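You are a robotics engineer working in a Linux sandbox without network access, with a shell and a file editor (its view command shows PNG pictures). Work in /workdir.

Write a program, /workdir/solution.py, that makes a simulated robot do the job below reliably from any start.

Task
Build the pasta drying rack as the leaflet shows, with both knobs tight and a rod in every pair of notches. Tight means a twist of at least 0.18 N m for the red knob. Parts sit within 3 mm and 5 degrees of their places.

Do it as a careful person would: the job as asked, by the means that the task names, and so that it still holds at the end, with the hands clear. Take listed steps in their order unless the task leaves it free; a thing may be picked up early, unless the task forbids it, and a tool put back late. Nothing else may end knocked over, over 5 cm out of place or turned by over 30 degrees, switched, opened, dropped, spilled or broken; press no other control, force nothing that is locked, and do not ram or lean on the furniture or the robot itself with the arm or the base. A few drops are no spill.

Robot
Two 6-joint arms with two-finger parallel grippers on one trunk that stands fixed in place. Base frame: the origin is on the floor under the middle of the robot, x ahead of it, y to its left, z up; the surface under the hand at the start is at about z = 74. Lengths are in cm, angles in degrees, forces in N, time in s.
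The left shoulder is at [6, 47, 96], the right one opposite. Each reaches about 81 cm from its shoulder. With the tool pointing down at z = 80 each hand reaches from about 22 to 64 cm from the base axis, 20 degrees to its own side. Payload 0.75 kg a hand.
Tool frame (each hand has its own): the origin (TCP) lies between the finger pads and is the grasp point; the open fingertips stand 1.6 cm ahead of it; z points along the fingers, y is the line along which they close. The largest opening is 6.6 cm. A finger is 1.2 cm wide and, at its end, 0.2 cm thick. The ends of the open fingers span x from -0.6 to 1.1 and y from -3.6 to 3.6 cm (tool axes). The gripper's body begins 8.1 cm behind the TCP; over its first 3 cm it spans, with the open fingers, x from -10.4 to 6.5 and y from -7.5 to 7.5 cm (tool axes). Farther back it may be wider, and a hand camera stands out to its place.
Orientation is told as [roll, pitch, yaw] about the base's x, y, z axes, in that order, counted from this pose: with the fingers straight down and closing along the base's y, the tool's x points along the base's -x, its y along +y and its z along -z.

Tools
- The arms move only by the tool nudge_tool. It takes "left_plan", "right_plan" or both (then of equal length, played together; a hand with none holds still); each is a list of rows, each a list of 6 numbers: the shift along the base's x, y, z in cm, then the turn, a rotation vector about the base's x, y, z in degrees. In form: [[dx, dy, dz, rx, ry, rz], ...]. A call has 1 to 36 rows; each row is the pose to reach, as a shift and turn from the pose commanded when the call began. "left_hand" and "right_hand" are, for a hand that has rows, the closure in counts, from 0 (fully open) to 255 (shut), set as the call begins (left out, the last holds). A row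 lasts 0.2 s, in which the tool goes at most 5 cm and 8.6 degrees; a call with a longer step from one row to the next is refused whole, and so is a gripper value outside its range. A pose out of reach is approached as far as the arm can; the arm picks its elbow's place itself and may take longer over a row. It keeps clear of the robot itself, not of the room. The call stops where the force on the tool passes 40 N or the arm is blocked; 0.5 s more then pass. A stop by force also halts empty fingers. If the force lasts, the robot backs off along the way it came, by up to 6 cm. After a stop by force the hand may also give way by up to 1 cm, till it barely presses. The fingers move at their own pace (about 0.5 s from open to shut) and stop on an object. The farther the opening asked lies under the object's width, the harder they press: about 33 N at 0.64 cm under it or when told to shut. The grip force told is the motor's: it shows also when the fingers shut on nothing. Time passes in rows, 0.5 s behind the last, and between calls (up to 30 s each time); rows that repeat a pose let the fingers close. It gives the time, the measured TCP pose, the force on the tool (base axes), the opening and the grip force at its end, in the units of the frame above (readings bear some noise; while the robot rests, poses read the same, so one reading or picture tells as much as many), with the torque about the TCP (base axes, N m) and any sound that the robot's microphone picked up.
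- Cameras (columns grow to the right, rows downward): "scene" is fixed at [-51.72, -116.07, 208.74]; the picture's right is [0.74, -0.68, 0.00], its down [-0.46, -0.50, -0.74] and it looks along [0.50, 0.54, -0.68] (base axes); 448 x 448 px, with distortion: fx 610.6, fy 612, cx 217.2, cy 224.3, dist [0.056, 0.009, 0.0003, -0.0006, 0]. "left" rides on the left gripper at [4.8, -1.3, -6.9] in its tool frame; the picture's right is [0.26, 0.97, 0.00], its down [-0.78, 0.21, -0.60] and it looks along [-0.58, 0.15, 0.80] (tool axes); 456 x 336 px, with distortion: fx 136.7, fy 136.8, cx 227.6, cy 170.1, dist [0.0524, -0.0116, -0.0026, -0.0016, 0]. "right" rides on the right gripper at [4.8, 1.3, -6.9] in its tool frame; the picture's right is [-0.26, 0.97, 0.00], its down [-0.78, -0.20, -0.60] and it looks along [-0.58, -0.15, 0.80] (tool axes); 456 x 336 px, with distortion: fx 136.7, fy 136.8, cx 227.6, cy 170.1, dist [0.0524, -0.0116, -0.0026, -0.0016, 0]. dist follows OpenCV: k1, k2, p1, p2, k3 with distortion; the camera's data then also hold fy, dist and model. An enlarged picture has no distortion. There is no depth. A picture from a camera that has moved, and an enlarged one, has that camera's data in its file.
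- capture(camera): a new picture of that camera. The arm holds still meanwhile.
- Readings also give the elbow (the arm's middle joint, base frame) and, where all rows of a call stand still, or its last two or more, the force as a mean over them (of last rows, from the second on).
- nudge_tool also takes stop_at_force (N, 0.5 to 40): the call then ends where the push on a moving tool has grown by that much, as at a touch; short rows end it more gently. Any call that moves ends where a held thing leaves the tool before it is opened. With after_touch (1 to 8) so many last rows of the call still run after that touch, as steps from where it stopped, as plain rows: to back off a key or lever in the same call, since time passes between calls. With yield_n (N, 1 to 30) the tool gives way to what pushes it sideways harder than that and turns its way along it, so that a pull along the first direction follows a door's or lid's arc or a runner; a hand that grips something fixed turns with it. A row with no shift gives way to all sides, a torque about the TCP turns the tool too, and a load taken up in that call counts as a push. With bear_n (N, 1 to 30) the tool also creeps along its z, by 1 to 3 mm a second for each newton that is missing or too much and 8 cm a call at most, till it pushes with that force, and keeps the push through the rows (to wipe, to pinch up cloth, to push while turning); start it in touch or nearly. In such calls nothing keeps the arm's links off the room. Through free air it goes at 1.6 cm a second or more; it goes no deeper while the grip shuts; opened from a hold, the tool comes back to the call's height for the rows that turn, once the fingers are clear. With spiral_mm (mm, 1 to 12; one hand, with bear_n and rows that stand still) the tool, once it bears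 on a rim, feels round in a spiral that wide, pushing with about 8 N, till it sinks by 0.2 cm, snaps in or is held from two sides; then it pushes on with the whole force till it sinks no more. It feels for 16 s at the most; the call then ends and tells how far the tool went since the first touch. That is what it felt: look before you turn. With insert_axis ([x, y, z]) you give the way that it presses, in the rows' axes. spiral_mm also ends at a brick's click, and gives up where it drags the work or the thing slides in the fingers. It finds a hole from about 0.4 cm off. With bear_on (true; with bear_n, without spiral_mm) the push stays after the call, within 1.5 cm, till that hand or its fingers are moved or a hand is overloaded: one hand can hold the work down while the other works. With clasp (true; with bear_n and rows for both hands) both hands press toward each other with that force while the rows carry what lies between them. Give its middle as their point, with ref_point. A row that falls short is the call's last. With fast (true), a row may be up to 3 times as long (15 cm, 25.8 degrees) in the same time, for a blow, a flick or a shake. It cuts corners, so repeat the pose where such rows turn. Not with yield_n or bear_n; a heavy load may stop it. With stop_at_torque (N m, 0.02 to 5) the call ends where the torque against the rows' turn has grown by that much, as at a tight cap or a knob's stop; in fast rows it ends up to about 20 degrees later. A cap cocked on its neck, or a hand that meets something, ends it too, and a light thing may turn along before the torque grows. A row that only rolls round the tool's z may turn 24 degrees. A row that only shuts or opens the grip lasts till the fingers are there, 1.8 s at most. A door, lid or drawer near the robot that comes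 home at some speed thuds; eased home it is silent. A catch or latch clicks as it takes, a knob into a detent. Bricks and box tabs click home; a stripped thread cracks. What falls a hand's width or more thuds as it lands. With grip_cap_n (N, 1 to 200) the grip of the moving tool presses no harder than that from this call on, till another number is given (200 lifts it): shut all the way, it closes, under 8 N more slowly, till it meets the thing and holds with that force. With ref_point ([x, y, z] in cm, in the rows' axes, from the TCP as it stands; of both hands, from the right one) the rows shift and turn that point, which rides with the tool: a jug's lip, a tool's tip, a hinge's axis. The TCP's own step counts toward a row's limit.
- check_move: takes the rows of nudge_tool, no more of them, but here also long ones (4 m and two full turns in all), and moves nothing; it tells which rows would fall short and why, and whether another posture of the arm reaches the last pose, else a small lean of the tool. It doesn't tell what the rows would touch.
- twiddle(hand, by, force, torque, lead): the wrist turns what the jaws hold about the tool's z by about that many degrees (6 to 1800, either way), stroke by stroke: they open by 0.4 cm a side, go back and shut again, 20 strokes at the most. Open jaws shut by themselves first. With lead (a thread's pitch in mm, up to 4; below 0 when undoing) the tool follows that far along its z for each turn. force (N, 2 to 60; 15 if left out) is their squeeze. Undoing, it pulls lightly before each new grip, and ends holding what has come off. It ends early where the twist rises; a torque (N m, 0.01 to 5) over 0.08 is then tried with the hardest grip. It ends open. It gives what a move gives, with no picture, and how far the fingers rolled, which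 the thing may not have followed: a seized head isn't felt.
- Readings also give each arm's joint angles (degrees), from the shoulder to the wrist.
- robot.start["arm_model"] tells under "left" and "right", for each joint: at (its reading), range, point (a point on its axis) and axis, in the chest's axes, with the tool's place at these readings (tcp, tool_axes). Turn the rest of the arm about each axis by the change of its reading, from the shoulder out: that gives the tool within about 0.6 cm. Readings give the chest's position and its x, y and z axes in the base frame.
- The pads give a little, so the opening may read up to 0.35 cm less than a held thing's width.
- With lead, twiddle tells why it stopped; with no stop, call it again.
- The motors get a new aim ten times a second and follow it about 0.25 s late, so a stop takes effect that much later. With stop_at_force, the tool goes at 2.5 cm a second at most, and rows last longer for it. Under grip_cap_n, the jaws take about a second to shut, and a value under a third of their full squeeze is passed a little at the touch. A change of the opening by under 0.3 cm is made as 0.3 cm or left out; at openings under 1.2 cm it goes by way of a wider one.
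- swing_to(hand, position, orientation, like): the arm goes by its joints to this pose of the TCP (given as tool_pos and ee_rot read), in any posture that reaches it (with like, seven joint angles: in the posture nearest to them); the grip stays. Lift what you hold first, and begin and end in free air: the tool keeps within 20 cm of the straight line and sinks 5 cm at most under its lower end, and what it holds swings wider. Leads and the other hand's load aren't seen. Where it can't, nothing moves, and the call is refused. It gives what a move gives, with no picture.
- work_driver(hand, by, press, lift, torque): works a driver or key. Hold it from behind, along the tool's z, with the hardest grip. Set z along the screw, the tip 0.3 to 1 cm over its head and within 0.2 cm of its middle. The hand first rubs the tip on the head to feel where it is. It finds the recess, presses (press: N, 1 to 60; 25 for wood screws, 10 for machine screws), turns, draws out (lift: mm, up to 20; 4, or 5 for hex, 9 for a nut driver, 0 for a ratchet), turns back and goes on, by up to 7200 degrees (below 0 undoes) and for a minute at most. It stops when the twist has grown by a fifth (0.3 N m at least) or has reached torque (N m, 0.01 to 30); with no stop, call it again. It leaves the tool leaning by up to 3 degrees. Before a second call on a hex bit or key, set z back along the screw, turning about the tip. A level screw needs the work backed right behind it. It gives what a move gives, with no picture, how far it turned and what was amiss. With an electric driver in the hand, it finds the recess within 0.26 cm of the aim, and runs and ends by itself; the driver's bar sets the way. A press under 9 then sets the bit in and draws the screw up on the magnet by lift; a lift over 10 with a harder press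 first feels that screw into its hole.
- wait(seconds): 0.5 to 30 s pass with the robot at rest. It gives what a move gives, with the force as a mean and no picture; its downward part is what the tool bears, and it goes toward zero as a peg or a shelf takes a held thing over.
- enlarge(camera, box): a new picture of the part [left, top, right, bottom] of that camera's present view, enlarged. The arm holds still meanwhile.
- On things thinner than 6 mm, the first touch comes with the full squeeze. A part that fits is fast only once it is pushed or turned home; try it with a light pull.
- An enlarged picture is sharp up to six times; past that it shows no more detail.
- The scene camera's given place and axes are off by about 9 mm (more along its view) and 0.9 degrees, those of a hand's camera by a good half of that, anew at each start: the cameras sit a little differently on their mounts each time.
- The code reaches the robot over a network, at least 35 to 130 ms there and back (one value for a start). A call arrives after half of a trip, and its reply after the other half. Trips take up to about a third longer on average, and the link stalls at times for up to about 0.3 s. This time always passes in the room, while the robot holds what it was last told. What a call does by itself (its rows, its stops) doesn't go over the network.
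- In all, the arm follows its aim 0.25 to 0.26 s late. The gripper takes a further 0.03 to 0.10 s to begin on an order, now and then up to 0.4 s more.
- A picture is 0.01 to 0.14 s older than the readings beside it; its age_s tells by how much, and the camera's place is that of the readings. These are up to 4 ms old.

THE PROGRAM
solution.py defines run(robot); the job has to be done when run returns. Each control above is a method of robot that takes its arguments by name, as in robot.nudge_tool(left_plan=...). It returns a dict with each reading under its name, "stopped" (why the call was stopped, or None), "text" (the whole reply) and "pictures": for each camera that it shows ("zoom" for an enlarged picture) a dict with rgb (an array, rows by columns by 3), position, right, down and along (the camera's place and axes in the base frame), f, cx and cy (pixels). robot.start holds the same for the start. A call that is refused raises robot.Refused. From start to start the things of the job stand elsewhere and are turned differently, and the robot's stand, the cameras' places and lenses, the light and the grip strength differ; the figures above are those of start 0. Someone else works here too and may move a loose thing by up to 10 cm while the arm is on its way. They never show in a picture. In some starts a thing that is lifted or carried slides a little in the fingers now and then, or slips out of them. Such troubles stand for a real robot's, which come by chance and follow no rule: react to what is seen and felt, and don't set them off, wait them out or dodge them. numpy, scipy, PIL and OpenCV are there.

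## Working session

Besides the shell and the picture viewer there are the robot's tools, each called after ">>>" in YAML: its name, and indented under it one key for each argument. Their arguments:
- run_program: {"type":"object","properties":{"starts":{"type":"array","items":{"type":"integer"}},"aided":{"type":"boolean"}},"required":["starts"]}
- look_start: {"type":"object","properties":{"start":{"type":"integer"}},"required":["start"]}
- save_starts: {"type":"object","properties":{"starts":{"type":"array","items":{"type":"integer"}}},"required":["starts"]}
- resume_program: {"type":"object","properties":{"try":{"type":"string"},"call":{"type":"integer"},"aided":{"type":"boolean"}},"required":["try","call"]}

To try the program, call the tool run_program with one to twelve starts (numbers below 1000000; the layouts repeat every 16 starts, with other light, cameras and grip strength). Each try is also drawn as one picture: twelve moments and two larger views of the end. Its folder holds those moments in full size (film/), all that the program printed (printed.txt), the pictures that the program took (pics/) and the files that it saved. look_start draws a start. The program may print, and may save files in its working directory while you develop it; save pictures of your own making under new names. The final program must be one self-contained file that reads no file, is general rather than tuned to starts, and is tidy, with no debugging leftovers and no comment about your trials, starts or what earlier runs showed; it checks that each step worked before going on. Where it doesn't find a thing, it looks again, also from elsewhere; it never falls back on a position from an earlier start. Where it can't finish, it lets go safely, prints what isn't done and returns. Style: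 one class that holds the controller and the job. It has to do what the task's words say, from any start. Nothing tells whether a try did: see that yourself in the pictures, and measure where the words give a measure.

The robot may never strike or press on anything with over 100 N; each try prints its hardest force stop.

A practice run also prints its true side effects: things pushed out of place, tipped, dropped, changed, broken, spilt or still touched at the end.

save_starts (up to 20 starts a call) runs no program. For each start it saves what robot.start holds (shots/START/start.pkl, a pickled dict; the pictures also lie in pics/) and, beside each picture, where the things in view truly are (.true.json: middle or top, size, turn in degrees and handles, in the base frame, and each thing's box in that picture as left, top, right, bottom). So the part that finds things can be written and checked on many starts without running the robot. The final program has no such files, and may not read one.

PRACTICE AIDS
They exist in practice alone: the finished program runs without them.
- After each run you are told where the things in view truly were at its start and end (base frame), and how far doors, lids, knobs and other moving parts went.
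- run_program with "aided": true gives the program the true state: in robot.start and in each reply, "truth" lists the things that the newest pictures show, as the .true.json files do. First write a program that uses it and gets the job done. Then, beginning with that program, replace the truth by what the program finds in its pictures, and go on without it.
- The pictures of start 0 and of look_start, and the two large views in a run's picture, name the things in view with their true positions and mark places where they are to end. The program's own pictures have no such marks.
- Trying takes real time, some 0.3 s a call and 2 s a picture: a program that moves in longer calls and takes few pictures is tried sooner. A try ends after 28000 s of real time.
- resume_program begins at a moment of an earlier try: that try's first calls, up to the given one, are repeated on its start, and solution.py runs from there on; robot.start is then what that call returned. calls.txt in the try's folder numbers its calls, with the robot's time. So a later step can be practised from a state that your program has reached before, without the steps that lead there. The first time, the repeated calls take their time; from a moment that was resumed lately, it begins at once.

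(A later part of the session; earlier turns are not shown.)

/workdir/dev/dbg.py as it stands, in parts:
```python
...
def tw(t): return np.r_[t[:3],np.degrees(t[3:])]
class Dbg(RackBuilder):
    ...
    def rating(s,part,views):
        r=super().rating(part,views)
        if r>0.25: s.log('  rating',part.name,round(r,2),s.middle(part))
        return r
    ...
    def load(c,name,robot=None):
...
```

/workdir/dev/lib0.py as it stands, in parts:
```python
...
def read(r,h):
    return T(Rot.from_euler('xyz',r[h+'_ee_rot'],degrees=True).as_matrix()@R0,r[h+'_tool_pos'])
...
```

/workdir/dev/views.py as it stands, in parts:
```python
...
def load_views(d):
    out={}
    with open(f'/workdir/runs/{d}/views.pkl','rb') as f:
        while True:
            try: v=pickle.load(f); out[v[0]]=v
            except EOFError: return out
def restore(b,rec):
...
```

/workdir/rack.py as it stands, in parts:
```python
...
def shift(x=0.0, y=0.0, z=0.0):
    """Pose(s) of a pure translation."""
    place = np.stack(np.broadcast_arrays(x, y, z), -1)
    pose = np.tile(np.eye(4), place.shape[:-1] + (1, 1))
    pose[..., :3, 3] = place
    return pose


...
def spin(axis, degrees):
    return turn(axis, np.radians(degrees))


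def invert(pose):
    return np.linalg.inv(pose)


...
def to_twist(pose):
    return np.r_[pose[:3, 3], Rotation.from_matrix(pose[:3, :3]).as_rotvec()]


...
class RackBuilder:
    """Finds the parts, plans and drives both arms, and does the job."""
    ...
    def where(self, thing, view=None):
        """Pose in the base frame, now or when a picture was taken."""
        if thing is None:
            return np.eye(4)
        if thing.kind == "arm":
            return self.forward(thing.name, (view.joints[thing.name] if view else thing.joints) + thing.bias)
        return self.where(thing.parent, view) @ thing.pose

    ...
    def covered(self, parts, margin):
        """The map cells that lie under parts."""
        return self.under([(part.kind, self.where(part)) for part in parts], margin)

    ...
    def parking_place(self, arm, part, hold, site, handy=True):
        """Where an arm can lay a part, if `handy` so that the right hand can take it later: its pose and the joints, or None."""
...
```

```bash
cd /workdir; python3 - <<'E'
import glob,re
num=lambda s:[float(x) for x in re.findall(r'-?\d+\.?\d*(?:e-?\d+)?',s)]
for f in sorted(glob.glob('runs/*/log.txt')):
    L=open(f).read().split('\n')
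    for i,l in enumerate(L):
        if l.endswith(' SLIP'):
            C=[];j=i
            while j<len(L)-1 and 'TRAY' not in L[j]:
                if 'CORNER' in L[j]:
                    d=[x for x in L[j-2:j] if 'drive' in x][-1]
                    C.append((num(L[j].split('short')[1]),num(d.split(' F ')[1])[:3],num(d.split('miss')[1])[:3],num(d.split(' at ')[1])[:3]))
                j+=1
            if len(C)<5 or 'TRAY' not in L[j]: continue
            g=[x for x in L[:i] if 'GRASP' in x][-1].split()[-1]
            ok='SETBACK' not in L[j+1]
            pre,down,drag=C[-5],C[-4],C[-3]
            print(f.split('/')[1],'g',g,'OK ' if ok else 'BAD','pre %.2f'%pre[0][2],'down %.2f Fz %.1f missz %.2f'%(down[0][2],down[1][2],down[2][2]),'z %.2f'%down[3][2],'drag %.2f %.2f h %.2f Fz %.1f'%(*drag[0][:3],drag[1][2]),'end',num(L[j].split('TRAY')[1])[:3])
E
```

```text
041_start55 g 5 OK  pre 0.97 down -0.02 Fz 2.3 missz 0.04 z 78.71 drag -0.50 -0.56 h 0.14 Fz 0.8 end [-0.11, -0.15, -0.15]
044_start49 g 1 OK  pre 0.91 down 0.04 Fz 1.8 missz -0.06 z 78.95 drag -0.45 -0.49 h 0.05 Fz 0.7 end [-0.11, -0.12, -0.11]
044_start50 g 4 OK  pre 1.01 down 0.04 Fz 1.4 missz -0.04 z 78.90 drag -0.24 -0.33 h 0.03 Fz 2.3 end [-0.08, -0.12, -0.04]
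044_start52 g 4 OK  pre 0.85 down 0.02 Fz 1.5 missz 0.00 z 78.87 drag -0.43 -0.57 h 0.08 Fz 1.5 end [-0.05, -0.16, -0.12]
044_start54 g 4 OK  pre 1.13 down 0.10 Fz 3.6 missz -0.11 z 78.89 drag -0.37 -0.49 h 0.05 Fz 1.5 end [0.11, 0.12, -0.1]
044_start57 g 5 OK  pre 1.00 down -0.03 Fz 3.2 missz 0.04 z 78.67 drag -0.50 -0.52 h 0.30 Fz 1.9 end [-0.09, -0.14, -0.13]
053_start59 g 4 OK  pre 0.89 down 0.01 Fz 2.6 missz 0.00 z 78.90 drag -0.21 -0.29 h 0.12 Fz 2.2 end [0.08, 0.2, -0.09]
053_start60 g 4 OK  pre 0.79 down 0.06 Fz 1.4 missz -0.07 z 78.94 drag -0.17 -0.20 h 0.02 Fz 0.8 end [0.15, 0.11, -0.14]
053_start61 g 4 OK  pre 1.08 down 0.10 Fz 1.9 missz -0.10 z 78.88 drag -0.33 -0.45 h -0.00 Fz -0.3 end [0.18, 0.18, -0.08]
053_start62 g 4 OK  pre 1.02 down 0.29 Fz 5.0 missz -0.28 z 78.93 drag -0.29 -0.01 h 0.06 Fz -5.3 end [0.13, -0.0, -0.07]
053_start63 g 1 OK  pre 0.75 down 0.25 Fz 4.5 missz -0.26 z 79.14 drag -0.07 0.04 h 0.15 Fz -5.6 end [-0.13, -0.07, -0.08]
053_start64 g 1 OK  pre 0.87 down 0.08 Fz 3.5 missz -0.10 z 79.02 drag -0.21 -0.40 h -0.01 Fz 1.3 end [0.08, 0.14, -0.13]
053_start65 g 1 OK  pre 0.89 down 0.10 Fz 3.9 missz -0.14 z 78.95 drag -0.22 -0.22 h 0.05 Fz 3.2 end [-0.12, -0.15, -0.06]
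053_start66 g 4 OK  pre 1.03 down 0.11 Fz 2.3 missz -0.13 z 78.95 drag -0.16 -0.30 h 0.01 Fz 2.4 end [-0.2, -0.17, -0.06]
053_start67 g 4 OK  pre 1.04 down -0.03 Fz 4.6 missz 0.01 z 78.72 drag -0.30 -0.38 h -0.01 Fz 1.6 end [0.05, 0.15, -0.12]
053_start68 g 4 OK  pre 1.02 down -0.06 Fz 3.2 missz 0.05 z 78.74 drag -0.30 -0.40 h -0.03 Fz 0.6 end [-0.05, -0.16, -0.11]
053_start70 g 4 OK  pre 1.12 down 0.01 Fz 1.0 missz -0.01 z 79.01 drag -0.27 -0.38 h -0.01 Fz 0.9 end [0.06, 0.17, -0.13]
055_start59 g 4 OK  pre 0.90 down 0.06 Fz 1.0 missz -0.04 z 78.81 drag -0.19 -0.27 h 0.05 Fz 1.9 end [0.06, 0.19, -0.11]
055_start61 g 4 OK  pre 1.00 down 0.13 Fz 2.3 missz -0.13 z 78.85 drag -0.24 -0.34 h 0.01 Fz 1.6 end [0.19, 0.19, -0.1]
055_start69 g 1 OK  pre 1.11 down -0.05 Fz 1.9 missz 0.05 z 78.94 drag -0.49 -0.62 h -0.08 Fz 2.2 end [0.13, 0.17, -0.08]
055_start70 g 1 OK  pre 0.91 down -0.05 Fz 0.7 missz 0.05 z 78.76 drag -0.13 -0.13 h 0.05 Fz 3.8 end [0.09, 0.17, -0.12]
055_start71 g 5 OK  pre 1.06 down 0.07 Fz 1.3 missz -0.06 z 78.79 drag -0.36 -0.35 h 0.14 Fz 1.4 end [-0.1, -0.15, -0.12]
055_start72 g 4 OK  pre 0.95 down 0.04 Fz 4.4 missz -0.04 z 78.99 drag -0.35 -0.20 h 0.04 Fz -4.3 end [-0.11, -0.22, -0.15]
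055_start73 g 5 BAD pre 1.02 down 0.26 Fz 3.1 missz -0.30 z 79.12 drag -1.05 -0.68 h 0.32 Fz 1.2 end [-1.01, -0.1, 0.2]
055_start73 g 4 OK  pre 1.06 down 0.11 Fz 1.3 missz -0.12 z 78.88 drag -0.13 -0.32 h 0.06 Fz 2.5 end [-0.04, -0.17, -0.09]
055_start74 g 1 OK  pre 1.05 down 0.04 Fz 0.4 missz -0.04 z 78.83 drag -0.22 -0.40 h -0.05 Fz 1.4 end [0.18, 0.19, -0.1]
055_start75 g 4 OK  pre 0.95 down 0.04 Fz 1.8 missz -0.05 z 79.00 drag -0.22 -0.44 h -0.05 Fz 1.1 end [0.11, 0.15, -0.03]
055_start76 g 4 OK  pre 0.85 down 0.03 Fz 3.0 missz -0.02 z 78.91 drag -0.34 -0.46 h -0.03 Fz 3.3 end [0.09, 0.16, -0.15]
055_start77 g 4 OK  pre 1.09 down 0.04 Fz 1.9 missz -0.04 z 78.82 drag -0.27 -0.24 h -0.06 Fz 0.5 end [0.08, 0.14, -0.04]
055_start78 g 1 OK  pre 0.69 down 0.04 Fz 1.8 missz -0.05 z 78.91 drag -0.38 -0.21 h 0.06 Fz -5.6 end [0.17, 0.13, -0.09]
057_start200 g 4 OK  pre 0.99 down -0.01 Fz 2.5 missz 0.01 z 78.89 drag -0.31 -0.18 h -0.00 Fz -4.9 end [-0.16, -0.23, -0.16]
057_start201 g 5 OK  pre 0.98 down 0.15 Fz 1.8 missz -0.15 z 78.89 drag -0.34 -0.48 h 0.23 Fz 1.6 end [-0.08, -0.16, -0.1]
057_start202 g 1 OK  pre 1.06 down -0.02 Fz 2.5 missz 0.02 z 78.87 drag -0.24 -0.44 h -0.05 Fz 1.2 end [0.09, 0.15, -0.09]
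057_start203 g 4 OK  pre 1.00 down 0.03 Fz 1.6 missz -0.03 z 78.97 drag -0.33 -0.39 h -0.07 Fz 3.0 end [0.06, 0.2, -0.1]
057_start204 g 4 OK  pre 0.85 down 0.12 Fz 1.9 missz -0.11 z 78.98 drag -0.30 -0.18 h 0.12 Fz 1.5 end [0.12, 0.09, -0.11]
057_start205 g 4 OK  pre 0.78 down -0.05 Fz 2.2 missz 0.04 z 78.82 drag -0.35 -0.36 h -0.04 Fz 2.3 end [0.1, 0.14, -0.07]
057_start206 g 1 BAD pre 0.77 down 0.22 Fz 0.5 missz -0.24 z 79.44 drag -1.25 -0.58 h 0.29 Fz -3.0 end [1.37, 0.71, 0.33]
057_start206 g 4 BAD pre 0.73 down 0.33 Fz 2.8 missz -0.32 z 79.34 drag -1.06 -0.45 h 0.19 Fz -2.5 end [1.44, 0.48, 0.42]
057_start206 g 1 BAD pre 0.92 down 0.20 Fz 2.5 missz -0.21 z 79.26 drag -0.22 -0.11 h 0.02 Fz -5.7 end [0.73, 0.14, 0.23]
057_start206 g 4 OK  pre 0.80 down 0.18 Fz 1.8 missz -0.19 z 79.04 drag -0.31 -0.24 h 0.18 Fz -3.5 end [0.17, 0.13, -0.07]
057_start207 g 1 OK  pre 0.93 down 0.42 Fz 6.4 missz -0.42 z 79.09 drag -0.29 -0.13 h 0.18 Fz -1.7 end [-0.14, -0.16, -0.05]
057_start208 g 1 OK  pre 1.06 down 0.05 Fz 4.1 missz -0.07 z 78.85 drag -0.07 -0.38 h 0.01 Fz 1.9 end [0.09, 0.15, -0.06]
057_start213 g 1 OK  pre 0.94 down 0.05 Fz 0.7 missz -0.04 z 78.88 drag -0.40 -0.48 h -0.00 Fz -0.2 end [0.12, 0.15, -0.08]
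057_start85 g 1 OK  pre 1.00 down 0.22 Fz 1.7 missz -0.22 z 78.94 drag -0.40 -0.44 h 0.15 Fz 0.5 end [0.12, 0.15, -0.12]
057_start87 g 5 BAD pre 0.90 down 0.17 Fz 1.8 missz -0.15 z 78.94 drag -1.82 -0.46 h 0.45 Fz 1.8 end [-1.86, -0.77, 0.36]
057_start87 g 4 OK  pre 1.01 down 0.10 Fz 1.0 missz -0.10 z 78.96 drag -0.57 -0.53 h 0.01 Fz 0.9 end [-0.1, -0.15, -0.05]
```

```bash
cd /workdir; sed -n '/def part_grasps/,/^    def [a-z_]*(/p' src/*.py | head -70; grep -n "tray" src/b_models.py | head -20; sed -n 205,265p runs/057_start206/log.txt | sed 's/  */ /g; s/ q \[[^]]*\]//; s/\[ /[/g; s/ \]/]/g' | cut -c1-150 | grep -v rating
```

```text
    def part_grasps():
        """Ways to hold each kind of part, as tool poses in its frame. From `final` ones it can be fitted."""
        def ways(frames, stations, depth, width, play, cost=0.0, final=False, yaws=(0, 180), pitches=(-20, 0, 20)):
            return [(frame @ shift(x, 0, -depth) @ spin("z", yaw) @ spin("y", pitch) @ TOOL_DOWN @ shift(*-FINGERTIP),
                     width, width + play, cost + abs(pitch) / 40, final)
                    for frame in np.reshape(frames, (-1, 4, 4)) for x in stations for yaw in yaws for pitch in pitches]

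        round_rod, round_post = SYMMETRY["rod"] @ spin("y", -90), SYMMETRY["upright"] @ spin("y", -90)
        round_bearer = shift(z=0.9) @ spin("x", (0, 180, 90, 270))
        round_knob = SYMMETRY["knob"] @ shift(z=1.1)
        knob_sides = spin("z", np.arange(0, 360, 30)) @ shift(z=1.0) @ spin("y", 90)
        halves, walls = spin("z", (0, 180)), (-10.2, -7.4, -4.6, 4.6, 7.4, 10.2)
        table = {
            "base": ways(halves @ shift(0, 5.45, 3.05), (0,), 0.42, 0.6, 2.2, pitches=(-10, 0, 10))
            + ways(halves @ shift(13.3, 0, BASE_TOP) @ spin("z", 90), (0,), 0.9, 1.47, 1.6, 1, pitches=(-20, -10, 0, 10, 20)),
            "tray": ways(halves @ shift(0, -4.9, 1.8), (-3.8,), 1.15, 0.2, 2.4, 0, True, yaws=(0,))
            + ways(halves @ shift(0, 4.9, 1.8), (-3.8,), 1.15, 0.2, 2.4, 4, True, yaws=(0,))
            + ways(halves @ shift(8.9, 0, 1.8) @ spin("z", 90), (0,), 1.15, 0.2, 2.4, 5),
            "upright": ways(round_post, (3.7,), 0.7, 2.6, 2.0, 0, True, yaws=(0,), pitches=(21, 27))
            + ways(round_post, (4.3,), 0.7, 2.6, 2.0, 2, True, yaws=(0,), pitches=(15, 21))
            + ways(round_post, (2.5, 8.5, 14.5), 0.7, 2.6, 2.0, 1),
            "bearer": ways(halves @ round_bearer[0], (1,), 0.55, 2.6, 2.0, 0, True, yaws=(0,))
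            + ways(halves @ round_bearer[0], (1,), 0.0, 2.6, 2.0, 1, True, yaws=(0,))
            + ways(round_bearer[:2], walls, 0.6, 2.6, 2.0, 2) + ways(round_bearer[2:], (-1.7, 1.7, *walls), 0.8, 1.8, 2.0, 2),
            "knob": ways(round_knob, (-FINGERTIP[0],), 0.6, 3.0, 2.0, 0, True, yaws=(0,), pitches=(0,))
            + ways(round_knob, (0,), 0.6, 3.0, 2.0, 1, yaws=(0,), pitches=(-20, 20))
            + ways(round_knob @ spin("x", 180), (0,), 0.3, 3.0, 2.0, 2, yaws=(0,)) + ways(knob_sides, (0,), 0.5, 3.0, 2.0, 2),
            "rod": ways(round_rod, (-7.3,), 1.0, 1.0, 1.6, 0, True, yaws=(0,))
            + ways(round_rod, (-7.3,), 0.52, 1.0, 1.6, 2, True, yaws=(0,))
            + ways(round_rod, (-3.5, 0), 1.0, 1.0, 1.6, 1) + ways(round_rod, (-12.2,), 1.0, 1.0, 1.6, 1.5)
            + ways(round_rod, (-12.2, -3.5, 0), 0.52, 1.0, 1.6, 3)}
        names = ("poses", "width", "opening", "cost", "final")
        return {kind: SimpleNamespace(**dict(zip(names, map(np.array, zip(*rows))))) for kind, rows in table.items()}

    def reframe(self, part, change):
55:        tray = [block(9.02, 4.45, (1.779, 1.78), STEEL), block(8.45, 5.02, (1.779, 1.78), STEEL),
58:        return {"base": self.shape(base), "tray": self.shape(tray), "bearer": self.shape(bearer),
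[75 102s] drive right 24 3.4s at [52.62 -56.12 82.13] miss [-0.29 0.25 -0.02 0.21 -0.47 -0.41] F [1.2, 0.3, 2.4] o 2.58
[75 102s] settled True [-0.28 0.26 -0.03 0.21 -0.47 -0.41]
[76 102s] v 29 tray 1 OK q=0.87/0.55 n=348 d [0.09 0.1 -0.09 -0.07 -0.21 -0.16]
[76 102s] AGAIN 29 tray 1 0.72
[77 103s] drive right 3 1.6s at [52.34 -55.76 78.56] miss [-0.02 -0.02 0.04 -0.29 0.15 0.16] F [1.2, 0.4, 2.2] o 2.58
[77 103s] settled True [-0.02 -0.03 0.05 -0.29 0.15 0.16]
[78 103s] v 30 tray 1 OK q=0.82/0.50 n=264 d [0.09 0.01 -0.03 -0.02 -0.04 -0.]
[78 103s] AGAIN 30 tray 1 0.67
[79 105s] drive right 2 1.9s at [52.49 -55.92 76.25] miss [-0.11 0.17 -0.15 0.22 0.47 0.21] F [-3.3, 0.4, 3.3] o 2.58
[79 105s] settled True [-0.12 0.18 -0.15 0.22 0.47 0.21]
[80 106s] gripped 0.22
[81 108s] drive right 5 1.4s at [52.09 -55.79 81.69] miss [0.4 -0.1 0.56 0.05 -0.77 -0.1] F [0.3, -0.2, -6.5] o 0.22
[82 108s] v 31 tray 1 OK q=0.69/0.29 n=121 d [0.04 -0.07 0.01 -0.83 -1.45 -0.08]
[83 113s] drive right 28 5.3s at [39.22 -16.6 83.02] miss [0.09 -0. -0.14 -0.22 -0.23 -0.37] F [-6.4, -4.4, 0.6] o 0.22
[83 113s] SLIP
[84 114s] drive right 3 1.3s at [42.01 -15.45 81.12] miss [0. -0.08 -0.05 0.05 -0.08 0.24] F [-5.6, -4.5, 1.1] o 0.22
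[84 114s] CORNER short [0.63 3.06] h 2.05 rot [-3.4 2. -0.3]
[85 114s] v 32 tray 1 OK q=0.76/0.48 n=123 d [0.04 -0.03 -0.08 -0.22 0.1 0.19]
[85 114s] v 32 base 1 OK q=0.79/0.51 n=131 d [-0.03 0.11 -0.04 -0.01 0.08 -0.02]
[86 116s] drive right 2 1.5s at [40.19 -16.74 79.96] miss [-0.12 -0.15 0.14 -0.14 0.01 0.11] F [6.5, 5.8, -5.6] o 0.22
[86 116s] CORNER short [0.63 0.9] h 0.77 rot [-3.58 1.9 -0.17]
[87 117s] drive right 1 0.9s at [40.1 -16.87 79.88] miss [0.01 0.01 0.07 -0.14 0.14 0.02] F [4.3, 4.8, -3.5] o 0.22
[87 117s] settled True [-0.02 -0.03 0.22 0.05 -0.08 -0.05]
[88 118s] drive right 1 1.0s at [40.04 -17.03 79.44] miss [0.03 0.13 -0.24 0.12 0.16 0.1] F [-1.1, -1.6, 0.5] o 0.22
[88 118s] CORNER short [0.8 0.62] h 0.22 rot [-3.56 2.19 -0.16]
[89 120s] drive right 2 1.9s at [37.97 -16.01 79.4] miss [-0.06 0.01 -0.36 -0.08 0.13 -0.] F [6.3, 5.7, -3.0] o 0.22
[89 120s] CORNER short [-1.25 -0.58] h 0.29 rot [-3.03 1.1 0.02]
[90 122s] drive right 1 1.9s at [38.02 -15.96 79.23] miss [0.07 -0.03 -0.47 -0.04 0.55 0.08] F [-5.4, -4.8, 3.1] o 0.22
[90 122s] CORNER short [-1.34 -0.65] h 0.30 rot [0.15 -0.64 0.03]
[91 122s] drive right 1 0.8s at [38. -15.97 79.24] miss [0.02 0.01 -0.01 0.12 -0.03 -0.] F [4.5, 3.6, -2.9] o 0.22
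[91 122s] CORNER short [-1.34 -0.67] h 0.30 rot [0.23 -0.55 0.03]
[93 125s] drive right 4 1.5s at [38.04 -16.46 85.49] miss [0.06 0.24 -0.23 -0.04 0.13 -0.01] F [0.4, 0.9, -5.5] o 1.33
[94 128s] drive right 14 3.3s at [47.59 -14.94 88.74] miss [0.01 -0.04 -0.25 0.06 0.21 -0.16] F [-8.5, -6.1, -1.2] o 6.59
[95 128s] v 33 base 1 OK q=0.69/0.28 n=173 d [0.02 -0.05 0. 0.05 0.03 0.15]
[95 128s] v 33 tray 1 OK q=0.44/0.11 n=414 d [0.6 0.23 -0.26 0.37 0.47 -0.3]
[95 128s] v 33 tray 1 OK q=0.87/0.86 n=405 d [0.79 0.5 0.56 -0.51 -0.17 -0.11]
[95 128s] TRAY [1.37 0.71 0.33 -0.65 0.36 -0.35] h [0.28 0.39 0.28 0.39]
[95 128s] SETBACK RuntimeError('tray 1 seems not to sit') ['assemble', 'fill']
```

```bash
cd /workdir/dev; cat > /tmp/e.py <<'E'
from views import *
d='057_start200'; V=load_views(d); b=Dbg.load(f'/workdir/runs/{d}/set281.pkl'); b.log=lambda *a:None
for vid in (69,88,95):
    v=restore(b,V[vid]); part=b.right.load; pose=part.pose; cov=b.cov.copy()
    print(vid,part.name,tw(to_twist(pose)))
    for pitch in range(-50,51,5):
        row=[]
        for x in (-1.5,-0.75,0,0.75,1.5):
            b.cov=cov.copy(); b.put(part,b.right,shift(x,0,0.8)@spin('y',pitch)@shift(z=-0.8)@pose,*SLIPPED['bearer'])
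            row.append(RackBuilder.rating(b,part,[v]))
        print(pitch,np.array(row))
E
PYTHONPATH=.:$PYTHONPATH python3 /tmp/e.py
```

```text
69 bearer 1 [   1.52   -0.02    1.81   -0.25 -179.62    0.11]
-50 [0.31 0.25 0.28 0.28 0.26]
-45 [0.37 0.26 0.27 0.26 0.26]
-40 [0.33 0.26 0.32 0.26 0.26]
-35 [0.34 0.29 0.28 0.27 0.25]
-30 [0.3  0.26 0.25 0.23 0.22]
-25 [0.25 0.21 0.24 0.26 0.22]
-20 [0.26 0.25 0.25 0.24 0.21]
-15 [0.24 0.24 0.24 0.25 0.24]
-10 [0.26 0.25 0.27 0.2  0.23]
-5 [0.25 0.25 0.25 0.27 0.23]
0 [0.24 0.26 0.23 0.27 0.24]
5 [0.28 0.25 0.25 0.22 0.25]
10 [0.26 0.42 0.23 0.24 0.33]
15 [0.29 0.25 0.68 0.27 0.3 ]
20 [0.27 0.23 0.68 0.24 0.35]
25 [0.24 0.36 0.68 0.29 0.33]
30 [0.41 0.29 0.69 0.37 0.31]
35 [0.23 0.23 0.33 0.29 0.25]
40 [0.1  0.15 0.28 0.36 0.25]
45 [0.   0.   0.2  0.19 0.22]
50 [0.29 0.08 0.   0.13 0.22]
88 bearer 1 [   1.34   -0.01    0.99    0.04 -160.17   -0.48]
-50 [0.09 0.06 0.09 0.19 0.16]
-45 [0.08 0.17 0.2  0.18 0.17]
-40 [0.18 0.18 0.16 0.18 0.18]
-35 [0.18 0.19 0.17 0.18 0.19]
-30 [0.17 0.17 0.17 0.17 0.19]
-25 [0.15 0.16 0.16 0.16 0.17]
-20 [0.16 0.14 0.13 0.15 0.16]
-15 [0.17 0.14 0.12 0.17 0.17]
-10 [0.16 0.14 0.1  0.16 0.15]
-5 [0.17 0.12 0.11 0.14 0.15]
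0 [0.16 0.13 0.1  0.09 0.17]
5 [0.1  0.15 0.12 0.1  0.17]
10 [0.11 0.15 0.16 0.12 0.12]
15 [0.14 0.14 0.21 0.17 0.12]
20 [0.07 0.14 0.18 0.17 0.17]
25 [0.   0.   0.23 0.29 0.15]
30 [0.   0.   0.   0.09 0.14]
35 [0.   0.   0.09 0.   0.17]
40 [0.   0.   0.   0.09 0.  ]
45 [0.   0.   0.   0.   0.13]
50 [0.   0.   0.   0.06 0.15]
95 bearer 1 [   1.34   -0.01    0.99    0.04 -160.17   -0.48]
-50 [0.15 0.14 0.16 0.13 0.13]
-45 [0.13 0.16 0.14 0.15 0.16]
-40 [0.17 0.15 0.15 0.16 0.15]
-35 [0.15 0.17 0.15 0.17 0.15]
-30 [0.16 0.15 0.15 0.18 0.18]
-25 [0.15 0.15 0.14 0.16 0.19]
-20 [0.19 0.17 0.14 0.18 0.15]
-15 [0.15 0.17 0.13 0.15 0.19]
-10 [0.19 0.15 0.1  0.16 0.18]
-5 [0.14 0.17 0.11 0.14 0.16]
0 [0.1  0.15 0.14 0.12 0.16]
5 [0.11 0.15 0.08 0.09 0.17]
10 [0.1  0.12 0.12 0.1  0.12]
15 [0.09 0.12 0.21 0.14 0.15]
20 [0.08 0.11 0.15 0.18 0.14]
25 [0.   0.   0.18 0.17 0.14]
30 [0.07 0.   0.   0.15 0.14]
35 [0.   0.11 0.07 0.   0.14]
40 [0.08 0.05 0.07 0.1  0.  ]
45 [0.04 0.05 0.   0.   0.2 ]
50 [0.06 0.05 0.09 0.11 0.  ]
```

```bash
cd /workdir; cat src/b_init.py; cat src/c_vision.py
```

```text
class RackBuilder:
    """Finds the parts, plans and drives both arms, and does the job."""

    def __init__(self, robot):
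        self.robot = robot
        self.random = np.random.default_rng(1)
        self.shapes = self.part_shapes()
        self.grasps = self.part_grasps()
        self.things, self.cov = [], np.zeros((0, 0))
        self.right, self.left = self.arms = [self.add(name, "arm") for name in HANDS]
        for arm in self.arms:
            arm.bias, arm.lag, arm.load = np.zeros(6), np.zeros(6), None
            self.cov[arm.slot, arm.slot] = np.diag(np.radians([0.7, 0.3, 0.3, 2.2, 2.2, 2.2]) ** 2)
        self.note(robot.start)
        for arm in self.arms:
            picture = robot.start["pictures"][arm.name]
            axes = Rotation.from_matrix(np.column_stack([picture[key] for key in ("right", "down", "along")]))
            place = to_pose(np.r_[picture["position"], axes.as_rotvec()])
            tints = self.tints(picture["rgb"][20:170, 100:356])
            arm.green = arm.usual_green = np.median(tints[tints[:, 0] < np.percentile(tints[:, 0], 40)], 0)
            arm.lens = SimpleNamespace(focal=picture["f"], centre=np.array([picture["cx"], picture["cy"]]))
            arm.camera = self.add(f"{arm.name} camera", "camera")
            self.put(arm.camera, arm, invert(self.where(arm)) @ place, (0.35, 0.35, 0.65), 0.6)
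        self.parts = [self.add(f"{kind} {i + 1}", kind) for kind, count in PART_COUNTS.items() for i in range(count)]
        self.base = self.parts[0]
        self.seats = self.rack_seats()
        self.table, self.to_leaflet, self.to_rest = None, np.full(MAP_X.shape, 99.0), np.full(MAP_X.shape, 99.0)
        self.reserved = np.zeros(MAP_X.shape, bool)
        self.stalls = 0

    # ------------------------------------------------------------------ fitting models to pictures

    @staticmethod
    def project(view, points):
        return points[..., :2] / np.maximum(points[..., 2:], 0.3) * view.focal + view.centre

    @staticmethod
    def rays(view, pixels):
        return np.c_[(pixels - view.centre) / view.focal, np.ones(len(pixels))]

    @staticmethod
    def tints(image):
        """For a sample of pixels: the logarithms of red and of blue over green, and the brightness."""
        colours = cv2.blur(image.astype(np.float32), (3, 3))[::3, ::3].reshape(-1, 3) + 4
        return np.c_[np.log(colours[:, [0, 2]] / colours[:, [1]]), colours.mean(1)]

    @staticmethod
    def likeness(colours, green):
        """How much colours look like each material, given the table's colour in this camera."""
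        colours = np.maximum(colours, 0) + 4
        glare = ramp(colours, 220, 258)  # highlights wash the colour out
        u = np.log(colours[..., 0] / colours[..., 1]) - green[0] - 0.27 + 0.14 * glare[..., 0]
        v = np.log(colours[..., 2] / colours[..., 1]) - green[1] - 0.15 - 0.08 * glare[..., 1]
        light = np.log(colours.sum(-1) / 3 / green[2])
        redness = u + 0.55 * v
        red = ramp(u + v, 0.17, 0.3)
        grey = ramp(np.abs(u), 0.16, 0.09) * ramp(v, -0.2, -0.12)
        black = ramp(np.abs(u), 0.18, 0.11) * ramp(v, -0.38, -0.28) * ramp(light, -0.25, -0.5)
        pine = ramp(u, -0.04, 0.04) * ramp(v, -0.09, -0.17) * ramp(redness, 0.1, 0.02)
        walnut = ramp(u, 0.02, 0.1) * ramp(redness, -0.02, 0.06) * ramp(light, 0.35, 0.1)
        walnut = np.maximum(walnut, ramp(light, -0.65, -0.9) * ramp(u, -0.2, -0.08)) * (1 - red)
        return np.stack([pine, walnut, red, grey * ramp(light, -0.6, -0.3), black, np.ones_like(u),
                         ramp(u, -0.06, -0.16)], -1)

    @staticmethod
    def cast(things, rays):
        """Depth, material and face normal of what each camera ray meets first."""
        depth, material, normal = np.full(len(rays), 1e3), np.full(len(rays), ANY), np.zeros((len(rays), 3))

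        def note(index, distance, hit, stuff, face):
            hit = hit & (distance > 0) & (distance < depth[index])
            depth[index[hit]] = distance[hit]
            material[index[hit]] = np.broadcast_to(stuff, hit.shape)[hit]
            normal[index[hit]] = np.broadcast_to(face, hit.shape + (3,))[hit]

        for shape, pose in things:
            origin, way = -pose[:3, 3] @ pose[:3, :3], rays @ pose[:3, :3] + 1e-9
            a, b = (shape.low - origin) / way, (shape.high - origin) / way
            index = np.flatnonzero(np.maximum(np.minimum(a, b).max(1), 0) < np.maximum(a, b).min(1))
            way = way[index]
            if not len(index):
                continue
            if len(shape.materials):
                slope = (way @ shape.normals.T).reshape(len(way), -1, 6)
                reach = (shape.offsets - shape.normals @ origin).reshape(-1, 6) / slope
                entries = np.where(slope < 0, reach, -1e9)
                entry = entries.max(2)
                entry[(entry > np.where(slope > 0, reach, 1e9).min(2)) | (entry < 0)] = 1e4
                rows, first = np.arange(len(way)), entry.argmin(1)
                face = shape.normals[6 * first + entries[rows, first].argmax(1)] @ pose[:3, :3].T
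                note(index, entry[rows, first], True, shape.materials[first], face)
            for (z0, r0), (z1, r1) in zip(shape.profile, shape.profile[1:]):
                taper = (r1 - r0) / (z1 - z0)
                radius, growth = r0 + taper * (origin[2] - z0), taper * way[:, 2]
                square, along = (way[:, :2] ** 2).sum(1) - growth ** 2, way[:, :2] @ origin[:2] - radius * growth
                chord = along ** 2 - square * (origin[:2] @ origin[:2] - radius ** 2)
                entry = (-along - np.sqrt(np.maximum(chord, 0))) / square
                z = origin[2] + entry * way[:, 2]
                note(index, entry, (chord > 0) & (z > z0) & (z < z1), shape.material, -taper * pose[:3, 2])
            for (z, radius), side in zip([*shape.profile[:1], *shape.profile[-1:]], (-2, 2)):
                entry = (z - origin[2]) / way[:, 2]
                hit = np.linalg.norm(origin[:2] + entry[:, None] * way[:, :2], axis=1) < radius
                note(index, entry, hit, shape.material, side * pose[:3, 2])
        return depth, material, normal

    @staticmethod
    def outline(shape, pose):
        """Points on a shape's edges and on the contours of its round pieces, with their tangents."""
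        eye = -pose[:3, 3] @ pose[:3, :3]
        curves = []
        for z, radius in shape.profile:
            angle = np.arange(0, 2 * np.pi, 0.1 / radius)
            curves.append(np.c_[radius * np.cos(angle), radius * np.sin(angle), np.full(len(angle), z)])
        for (z0, r0), (z1, r1) in zip(shape.profile, shape.profile[1:]):
            z, taper = np.arange(z0 + 0.04, z1, 0.09), (r1 - r0) / (z1 - z0)
            grazing = (r0 + taper * (eye[2] - z0)) / np.hypot(*eye[:2])
            for side in (-1, 1) if abs(grazing) < 1 else ():
                angle = np.arctan2(eye[1], eye[0]) + side * np.arccos(grazing)
                curves.append(np.c_[np.outer(r0 + taper * (z - z0), (np.cos(angle), np.sin(angle))), z])
        curves = [curve for curve in curves if len(curve) > 2]
        return (np.vstack([shape.points] + curves),
                np.vstack([shape.steps] + [np.gradient(curve, axis=0) for curve in curves]))

    def visible_edges(self, view, shape, pose, others):
        """Evenly spread edge points that should show in the picture, and the materials beside them."""
        points, steps = self.outline(shape, pose)
        seen = carry(pose, points)
        pixels = self.project(view, seen)
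        tangent = self.project(view, carry(pose, points + steps)) - pixels
        length = np.linalg.norm(tangent, axis=1)
        keep = np.flatnonzero((seen[:, 2] > 1.5) & (pixels > 3).all(1) & (pixels < view.size - 4).all(1)
                              & (length * seen[:, 2] > 0.015 * view.focal))
        spacing = np.clip(length[keep].sum() / 900, 2.5, 7)
        keep = keep[np.diff(np.cumsum(length[keep]) // spacing, prepend=-1) > 0]
        pixels, tangent, distance = pixels[keep], tangent[keep] / length[keep, None], seen[keep, 2]
        normal = tangent[:, ::-1] * (-1, 1)
        probes = np.vstack([pixels + side * normal for side in (-0.1, 0.1, -2.0, 2.0)])
        depth, material, face = [a.reshape((4, len(keep)) + a.shape[1:])
                                 for a in self.cast([(shape, pose)] + others, self.rays(view, probes))]

        def bends(i, j):
            return np.abs(face[i] - face[j]).sum(1) > 0.5

        if STEEL in shape.materials:  # whether a rail or the board shows beside the tray hangs on a hair
            material[np.isin(material, (PINE, WALNUT))] = ANY
        border = material[0] != material[1]
        crease = (bends(0, 1) | (np.abs(depth[0] - depth[1]) > 0.3)) & ~bends(0, 2) & ~bends(1, 3)
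        good = ((np.abs(depth[:2].min(0) - distance) < 0.15 + 0.012 * distance) & (border | crease)
                & (material[0] == material[2]) & (material[1] == material[3]))
        if BLACK not in shape.materials:
            good &= (material != BLACK).all(0)
        return SimpleNamespace(index=keep[good], points=points[keep[good]], pixels=pixels[good], normal=normal[good],
                               tangent=tangent[good], sides=material[:2, good], border=border[good],
                               outward=(np.sign(depth[3] - depth[2]) * border * view.focal / distance)[good])

    def match_edges(self, view, edges, reach):
        """Adds to each edge point its likeliest places along its normal, within `reach` pixels."""
        offsets = np.arange(-reach - 3, reach + 3.01, 0.5)
        line = edges.pixels[:, None] + offsets[:, None] * edges.normal[:, None]
        colours = sum(cv2.remap(view.image, (line + side * edges.tangent[:, None]).astype(np.float32), None,
                                cv2.INTER_LINEAR, borderMode=cv2.BORDER_REPLICATE) for side in (-1.2, 0, 1.2)) / 3
        like, rows = self.likeness(colours, view.green), np.arange(len(line))
        before, after = like[rows, :, edges.sides[0]], like[rows, :, edges.sides[1]]
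        before, after = [np.where((side == ANY)[:, None], 1 - 0.85 * other, own)
                         for side, own, other in zip(edges.sides, (before, after), (after, before))]
        agreement = (0.5 * (before[:, :-12] + before[:, 2:-10]) + 0.03) * (0.5 * (after[:, 12:] + after[:, 10:-2]) + 0.03)
        slope = np.linalg.norm(colours[:, 2:] - colours[:, :-2], axis=2)
        left, peak, right = slope[:, 4:-6], slope[:, 5:-5], slope[:, 6:-4]
        strength = np.where(edges.border[:, None], peak ** 2 / (peak ** 2 + 30), 0.5 * peak ** 2 / (peak ** 2 + 120))
        score = strength * agreement * ((peak >= left) & (peak > right))
        best = rows[:, None], np.argsort(-score, 1)[:, :4]
        fine = np.clip(0.25 * (left - right)[best] / np.minimum((left + right - 2 * peak)[best], -1e-6), -0.5, 0.5)
        edges.found = (edges.pixels * edges.normal).sum(1)[:, None] + offsets[6:-6][best[1]] + fine
        edges.score = score[best]

    def edge_errors(self, view, edges, pose, sigma):
        """Pixel error, weight and derivative by the part's own twist, for each edge point."""
        seen = carry(pose, edges.points)
        misses = edges.found - (self.project(view, seen) * edges.normal).sum(1)[:, None]
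        shares = edges.score * np.exp(-0.5 * (misses / sigma) ** 2)
        shares /= shares.sum(1, keepdims=True) + 0.15
        weight = shares.sum(1)
        slope = np.c_[edges.normal, -(edges.normal * seen[:, :2]).sum(1) / seen[:, 2]]
        slope = slope * view.focal / seen[:, 2:] @ pose[:3, :3]
        return (shares * misses).sum(1) / (weight + 1e-9), weight, np.c_[slope, np.cross(edges.points, slope)]

    def fit(self, view, shape, guess, spread, others):
        """Fits a shape whose pose in the camera is `guess` with covariance `spread`; None if out of sight."""
        pose, stiffness, reach = guess, np.linalg.inv(spread), None
        while True:
            edges = self.visible_edges(view, shape, pose, others)
            if edges.border.sum() < 10:
                return None
            if reach is None:
                self.match_edges(view, edges, 3)
                slope = self.edge_errors(view, edges, pose, 1)[2]
                reach = int(np.clip(2.5 * np.sqrt(np.percentile((slope @ spread * slope).sum(1), 80)), 5, 40))
            self.match_edges(view, edges, reach)
            for sigma in np.geomspace(max(0.6 * reach, 1), max(0.2 * reach, 0.7), 6):
                error, weight, slope = self.edge_errors(view, edges, pose, sigma)
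                pull = slope.T * weight / (2 * sigma) ** 2
                back = stiffness @ to_twist(invert(pose) @ guess)
                pose = pose @ to_pose(np.linalg.solve(pull @ slope + stiffness, pull @ error + back))
            if reach <= 3:
                break
            reach = max(3, int(reach / 2.2))
        error, weight, slope = self.edge_errors(view, edges, pose, 0.8)
        pull = slope.T * weight / 1.2 ** 2
        swell = edges.outward * weight / 1.2 ** 2  # the whole outline may look a hair thicker or thinner
        pull -= np.outer(slope.T @ swell, swell) / (swell @ edges.outward + (0.012 + 0.0007 * guess[2, 3]) ** -2)
        rim = slope[edges.border]
        weakest = eigvalsh(rim.T * weight[edges.border] @ rim + stiffness, rim.T @ rim + 2 * stiffness)[0]
        return SimpleNamespace(pose=pose, information=pull @ slope, gradient=pull @ error, edges=edges, weight=weight,
                               count=len(rim), quality=float(weight[edges.border].mean()), weakest=weakest)
```

```bash
cd /workdir/dev; cat ../src/j_site.py | sed -n 1,140p; cat > /tmp/e.py <<'E'
from views import *
d='057_start200'; b=Dbg.load(f'/workdir/runs/{d}/stock351.pkl'); b.log=lambda *a:None
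part=b.right.load
others = [p for p in b.parts if not p.lost and p is not part and p.parent not in b.arms]
im=np.zeros(MAP_X.shape+(3,),np.uint8); im[b.table]=(0,110,0); im[b.reserved]=(110,0,0); im[b.to_rest==0]=(0,60,160); im[b.to_leaflet<3]=(200,200,200); im[b.covered(others,0)]=(0,220,255)
cv2.imwrite('/tmp/m.png',cv2.resize(im[::-1,::-1],None,fx=2,fy=2,interpolation=0))
for handy in (True,False): print(b.parking_place(b.right,part,invert(part.pose),b.where(b.base),handy))
E
PYTHONPATH=.:$PYTHONPATH python3 /tmp/e.py
```

```text
    # ------------------------------------------------------------------ the rack's site

    def rack_seats(self):
        """The places of the parts on the base, in the leaflet's order, and the seats that each rests on."""
        def seat(kind, pose, *on):
            return SimpleNamespace(kind=kind, pose=pose, on=on or [ground], part=None, done=False, aim_off=np.zeros(3))

        ground, top = SimpleNamespace(pose=np.eye(4), part=self.base), BASE_TOP + POST_LENGTH
        uprights = [seat("upright", shift(x, 0, BASE_TOP)) for x in (SOCKET_X, -SOCKET_X)]
        bearers = [seat("bearer", post.pose @ shift(z=POST_LENGTH) @ spin("z", 90), post) for post in uprights]
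        knobs = [seat("knob", bearer.pose @ shift(z=BEARER_TOP), bearer) for bearer in bearers]
        rods = [seat("rod", shift(0, side * y, top + NOTCH_FLOOR + ROD_RADIUS) @ spin("y", 90), *bearers)
                for y in NOTCHES[::-1] for side in (1, -1)]  # side by side in turn, or their weight would tilt the uprights
        return [seat("tray", shift(z=BASE_TOP)), *uprights, *bearers, *knobs, *rods]

    def rack_obstacles(self, site, kind):
        """The base at a site, and what stands on it by the time that a kind is fetched."""
        order = list(PART_COUNTS)
        return self.walled([("base", site)] + [(seat.kind, site @ seat.pose) for seat in self.seats
                                               if order.index(seat.kind) <= order.index(kind) and seat.kind != "rod"])

    def wanted(self, seat, target, obstacles):
        """What each grasp costs for fitting a part at a seat; inf if it won't do."""
        grasps = self.grasps[seat.kind]
        cost = np.full(len(grasps.cost), np.inf)
        cost[grasps.final] = self.placings(self.right, seat.kind, target, grasps.poses[grasps.final], obstacles)[0]
        return cost + grasps.cost

    def site_cost(self, site):
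        """How awkward it is for the right arm to build the rack with the base at a site."""
        hulls = [("base", site)] + [(seat.kind, site @ seat.pose) for seat in self.seats]
        return sum(self.wanted(seat, hulls[i + 1][1], hulls[:min(i + 1, 8)]).min()
                   for i, seat in enumerate(self.seats) if not seat.done and (seat.kind != "rod" or abs(seat.pose[1, 3]) > 11))

    @staticmethod
    def between(start, sites, shares):
        """Poses on the table at shares of the way from a start to one or more sites."""
        shares = np.reshape(shares, (-1,) + (1,) * (sites.ndim - 2))
        x, y = [start[i, 3] + shares * (sites[..., i, 3] - start[i, 3]) for i in (0, 1)]
        angle = np.arctan2(sites[..., :2, 0] @ start[:2, 1], sites[..., :2, 0] @ start[:2, 0])
        return shift(x, y, TABLE_Z) @ turn("z", np.arctan2(start[1, 0], start[0, 0]) + shares * angle)

    def in_the_way(self, sites):
        """The loose parts, and for each of them the sites that the base can't slide to past it."""
        rim = np.array([(x, y, 1) for x in np.linspace(-14, 14, 13) for y in np.linspace(-6.5, 6.5, 6)])
        points = carry(self.between(self.where(self.base), sites, np.linspace(0, 1, 9)), rim)
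        loose = [part for part in self.parts[1:] if not part.lost and not part.seat and part.parent not in self.arms]
        gaps = [self.to_hull(part.kind, self.where(part), points) for part in loose]
        gaps = np.array(gaps + [self.lookup(layer, points) for layer in (self.to_rest, self.to_leaflet, self.distances(~self.table))]).min(-1)
        blocked = (gaps.min(1) < np.minimum(gaps[:, 0] - 0.4, 2)) | (gaps[:, -1] < 2.5)
        return loose, blocked[:-3], blocked[-3:].any(0)

    def to_park(self, site):
        """The parts that lie in the base's way, or that could not be taken once the rack stands at a site."""
        loose, blocked, _ = self.in_the_way(site[None])
        return [part for part, blocks in zip(loose, blocked[:, 0]) if blocks or part.kind != "rod" and not np.isfinite(
            self.pickings(self.right, part.kind, self.where(part), self.rack_obstacles(site, part.kind))).any()]

    def choose_site(self):
        """A place for the base where the right hand can stand straight over both studs."""
        start = self.where(self.base)
        x, y, angle = np.mgrid[26:54:2, -56:0:2, -60:61:12].reshape(3, -1)
        sites = shift(x, y, TABLE_Z) @ turn("z", np.arctan2(start[1, 0], start[0, 0]) + np.radians(angle))
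        sockets = carry(sites, np.array([(SOCKET_X, 0, 0), (-SOCKET_X, 0, 0)]))
        distance = np.linalg.norm((sockets - SHOULDER["right"])[..., :2], axis=-1)
        keep = (distance.max(1) < 51.5) & (distance.min(1) > 28)
        sites, effort = sites[keep], (np.hypot(x - start[0, 3], y - start[1, 3]) / 8 + np.abs(angle) / 25)[keep]
        loose, blocked, barred = self.in_the_way(sites)
        rough = effort + np.array([2.5 + 10 * (part.kind == "rod") for part in loose]) @ blocked + 1000 * barred
        for _ in range(12):
            choices = []
            while len(choices) < 5 and rough.min() < 1000:
                site, cost = sites[rough.argmin()], rough.min() - 2.5 * blocked[:, rough.argmin()].sum()
                rough[np.linalg.norm((sites - site) * (10, 10, 10, 1), axis=(1, 2)) < 3.2] = 1000
                choices.append((cost + self.site_cost(site) + 2.5 * len(self.to_park(site)), site))
            for cost, site in sorted(choices, key=lambda choice: choice[0]):
                if cost < np.inf and self.can_clear(site):
                    return site
        raise RuntimeError("there is no room for the rack within reach")

    def can_clear(self, site):
        """Reserves the base's way to a site, and tries out in thought whether all parts in it can be laid aside."""
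        self.reserved = self.under([("base", pose) for pose in self.between(self.where(self.base), site, np.linspace(0, 1, 9))], 0.5)
        parts = self.to_park(site)
        poses = [part.pose for part in parts]
        try:
            for part in parts:
                arm, index = self.parking_grasp(part)
                place = self.parking_place(arm, part, self.grasps[part.kind].poses[index], site)
                if not place:
                    return False
                part.pose = place[0]
            return True
        finally:
            for part, pose in zip(parts, poses):
                part.pose = pose

    def parking_grasp(self, part):
        costs = np.array([self.pickings(arm, part.kind, self.where(part), self.obstacles(part)) for arm in self.arms])
        hand, index = np.unravel_index(np.argmin(costs + [[0], [20]]), costs.shape)
        return self.arms[hand], index

    def park(self, part, site):
        arm, index = self.parking_grasp(part)
        if self.pickings(arm, part.kind, self.where(part), self.obstacles(part))[index] == np.inf:
            self.shove(part)
        self.pick(arm, part, index)
        self.lay_aside(arm, site)

    def slide_base(self, site):
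        """Pinches a rail or a socket's wall and slides the base toward a site, as far as one grasp allows."""
        base, start, obstacles = self.base, self.where(self.base), self.obstacles(self.base)
        for share in (1, 0.7, 0.4):
            way = self.between(start, site, np.linspace(0, share, 4))
            costs = np.array([np.max([self.pickings(arm, "base", pose, obstacles) for pose in way], 0) for arm in self.arms])
            if np.isfinite(costs).any():
                break
        else:
            raise RuntimeError("the base is out of reach")
        hand, index = np.unravel_index(costs.argmin(), costs.shape)
        arm = self.arms[hand]
        self.withdraw(self.other(arm))
        self.close_on(arm, base, index)
        level, way = self.where(arm), gap(start, way[-1])
        count = int(max(np.linalg.norm(way[:2]) / 4, abs(way[5]) / 0.18)) + 1

        def flat(pose, step):
            return advance(pose, step * (1, 1, 0, 0, 0, 1))

        for goal in self.between(start, site, share * np.r_[np.linspace(0, 1, count + 1)[1:], 1]):
            before = flat(level, gap(level, self.where(arm)))
            self.glide(arm, flat(base.pose, gap(base.pose, goal)) @ invert(base.pose) @ before, 0.35, free=False)
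            base.pose = flat(level, gap(level, self.where(arm))) @ invert(before) @ base.pose
            self.loosen(base, (0.2, 0.2, 0.02), (0.1, 0.1, 5), shift(*before[:3, 3]))
            if arm.opening < 0.25 or not self.measure(self.photograph(arm), base):
                break
        self.glide(arm, self.where(arm), free=False)
        self.release(arm)
        self.put(base, None, self.between(base.pose, base.pose, 0)[0], (0.8, 0.8, 0.01), (0.03, 0.03, 3))
        if not self.measure(self.look_over(self.middle(base), 20, arms=[arm]), base):
None
None
```

View /tmp/m.png

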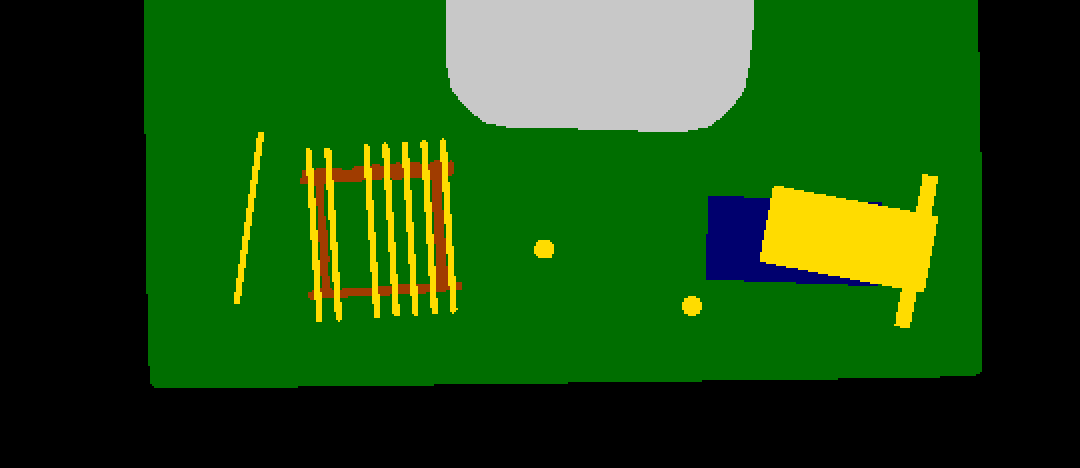

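```bash
cd /workdir/dev; sed -n '/def placings/,/def meeting/p' ../src/i_grasp.py; sed -n '/def add(/,/def [a-z]*(self/p' ../src/e_state.py; sed -n '140,200p' ../src/a_head.py; sed -n '140,200p' ../src/j_site.py; cat ed.py
```

```text
    def placings(self, arm, kind, target, holds, obstacles, slack=0.0):
        """For each hold: cost, approach joints and symmetry of the best way to put a part at a target."""
        poses = (target @ SYMMETRY[kind] @ holds[:, None]).reshape(-1, 4, 4)
        cost, joints = np.full(len(poses), np.inf), np.zeros((len(poses), 6))
        index = np.flatnonzero(poses[:, 2, 2] < -0.15)
        poses = poses[index]
        stages, cost[index] = self.rate(arm, [shift(z=4) @ poses, poses, poses @ shift(z=-APPROACH)],
                                        self.grasps[kind].width.max() + RELEASE, obstacles, slack=slack)
        cost[index] += 3 * (1 + poses[:, 2, 2]) + 0.3 * np.abs(stages[0, :, 5])
        joints[index] = stages[0]
        best = cost.reshape(len(holds), -1).argmin(1)
        flat = best + len(SYMMETRY[kind]) * np.arange(len(holds))
        return cost[flat], joints[flat], SYMMETRY[kind][best]

    def meeting(self, giver, kind, hold, wanted):
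    def add(self, name, kind):
        """A thing with six unknowns: an arm's joint offsets, or else its pose on its parent."""
        size = len(self.cov)
        self.cov = np.pad(self.cov, (0, 6))
        self.things.append(SimpleNamespace(name=name, kind=kind, shape=self.shapes.get(kind), parent=None, pose=np.eye(4),
                                           slot=slice(size, size + 6), seat=None, lost=kind in self.shapes, fallen=False, spot=None))
        return self.things[-1]

    def where(self, thing, view=None):
    """Covariance of a twist from the standard deviations of its shifts and turns."""
    return np.diag(np.r_[np.broadcast_to(shifts, 3), np.radians(np.broadcast_to(degrees, 3))] ** 2)


def upright_tool(x, y, z, yaw=0.0, lean=0.0):
    """Pose(s) of a tool that points down, turned by `yaw` and leaning forward by `lean` degrees."""
    return shift(x, y, z) @ spin("z", yaw) @ spin("y", -np.asarray(lean)) @ TOOL_DOWN


def ramp(value, zero, one):
    return np.clip((value - zero) / (one - zero), 0, 1)


# How each part shows from above: material, half length, half width, and the ways it can lie on the table.
LYING = {"base": (PINE, 14, 6.5, [np.eye(4)]), "tray": (STEEL, 9, 5, [np.eye(4)]),
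         "upright": (PINE, 10.3, 1.3, [shift(z=1.3) @ spin("y", a) @ shift(z=-z) for a in (90, -90) for z in (7.5, 9.2)]),
         "bearer": (WALNUT, 12.9, 1.3, [np.eye(4)]),
         "knob": (RED, 1.4, 1.4, [np.eye(4)]),
         "rod": (PINE, 14.6, 0.5, [shift(z=1.3) @ spin("y", 90)])}
# Further ways in which a part can lie after a fall.
TUMBLED = {"tray": [shift(z=BASE_TOP + 0.2)],
           "bearer": [shift(z=z) @ spin("x", a) @ shift(z=-0.9) for a, z in ((90, 1.3), (180, 0.9), (270, 1.3))],
           "knob": [shift(z=2.2) @ spin("x", 180), *(shift(z=1.5) @ spin("z", range(0, 360, 30)) @ spin("y", 90) @ shift(z=-1.1))]}
SYMMETRY = {kind: spin("z", np.arange(0, 360, step))
            for kind, step in dict(base=180, tray=180, upright=90, bearer=180, knob=30, rod=30).items()}
SYMMETRY["rod"] = np.vstack([SYMMETRY["rod"], spin("x", 180) @ SYMMETRY["rod"]])


        if not self.measure(self.look_over(self.middle(base), 20, arms=[arm]), base):
            self.mislay(base, "is not where it was slid")

    def prepare_site(self):
        """Step 1: clears a site in the right arm's reach and slides the base there."""
        for _ in range(4):
            here = self.where(self.base)
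            if self.site_cost(here) < SITE_LIMIT and not self.to_park(here):
                self.reserved = self.covered([self.base], 0.5)
                return
            for arm in self.arms:
                if arm.load:
                    self.lay_aside(arm, here)
            site = here if self.site_cost(here) < SITE_LIMIT and self.can_clear(here) else self.choose_site()
            for part in self.to_park(site):
                self.park(part, site)
            if site is not here:
                self.slide_base(site)
        raise RuntimeError("the base could not be brought within reach")
def sub(p,a,b):
    p='/workdir/src/'+p+'.py' if '/' not in p else p
    t=open(p).read(); assert a in t,(p,a); open(p,'w').write(t.replace(a,b))
```

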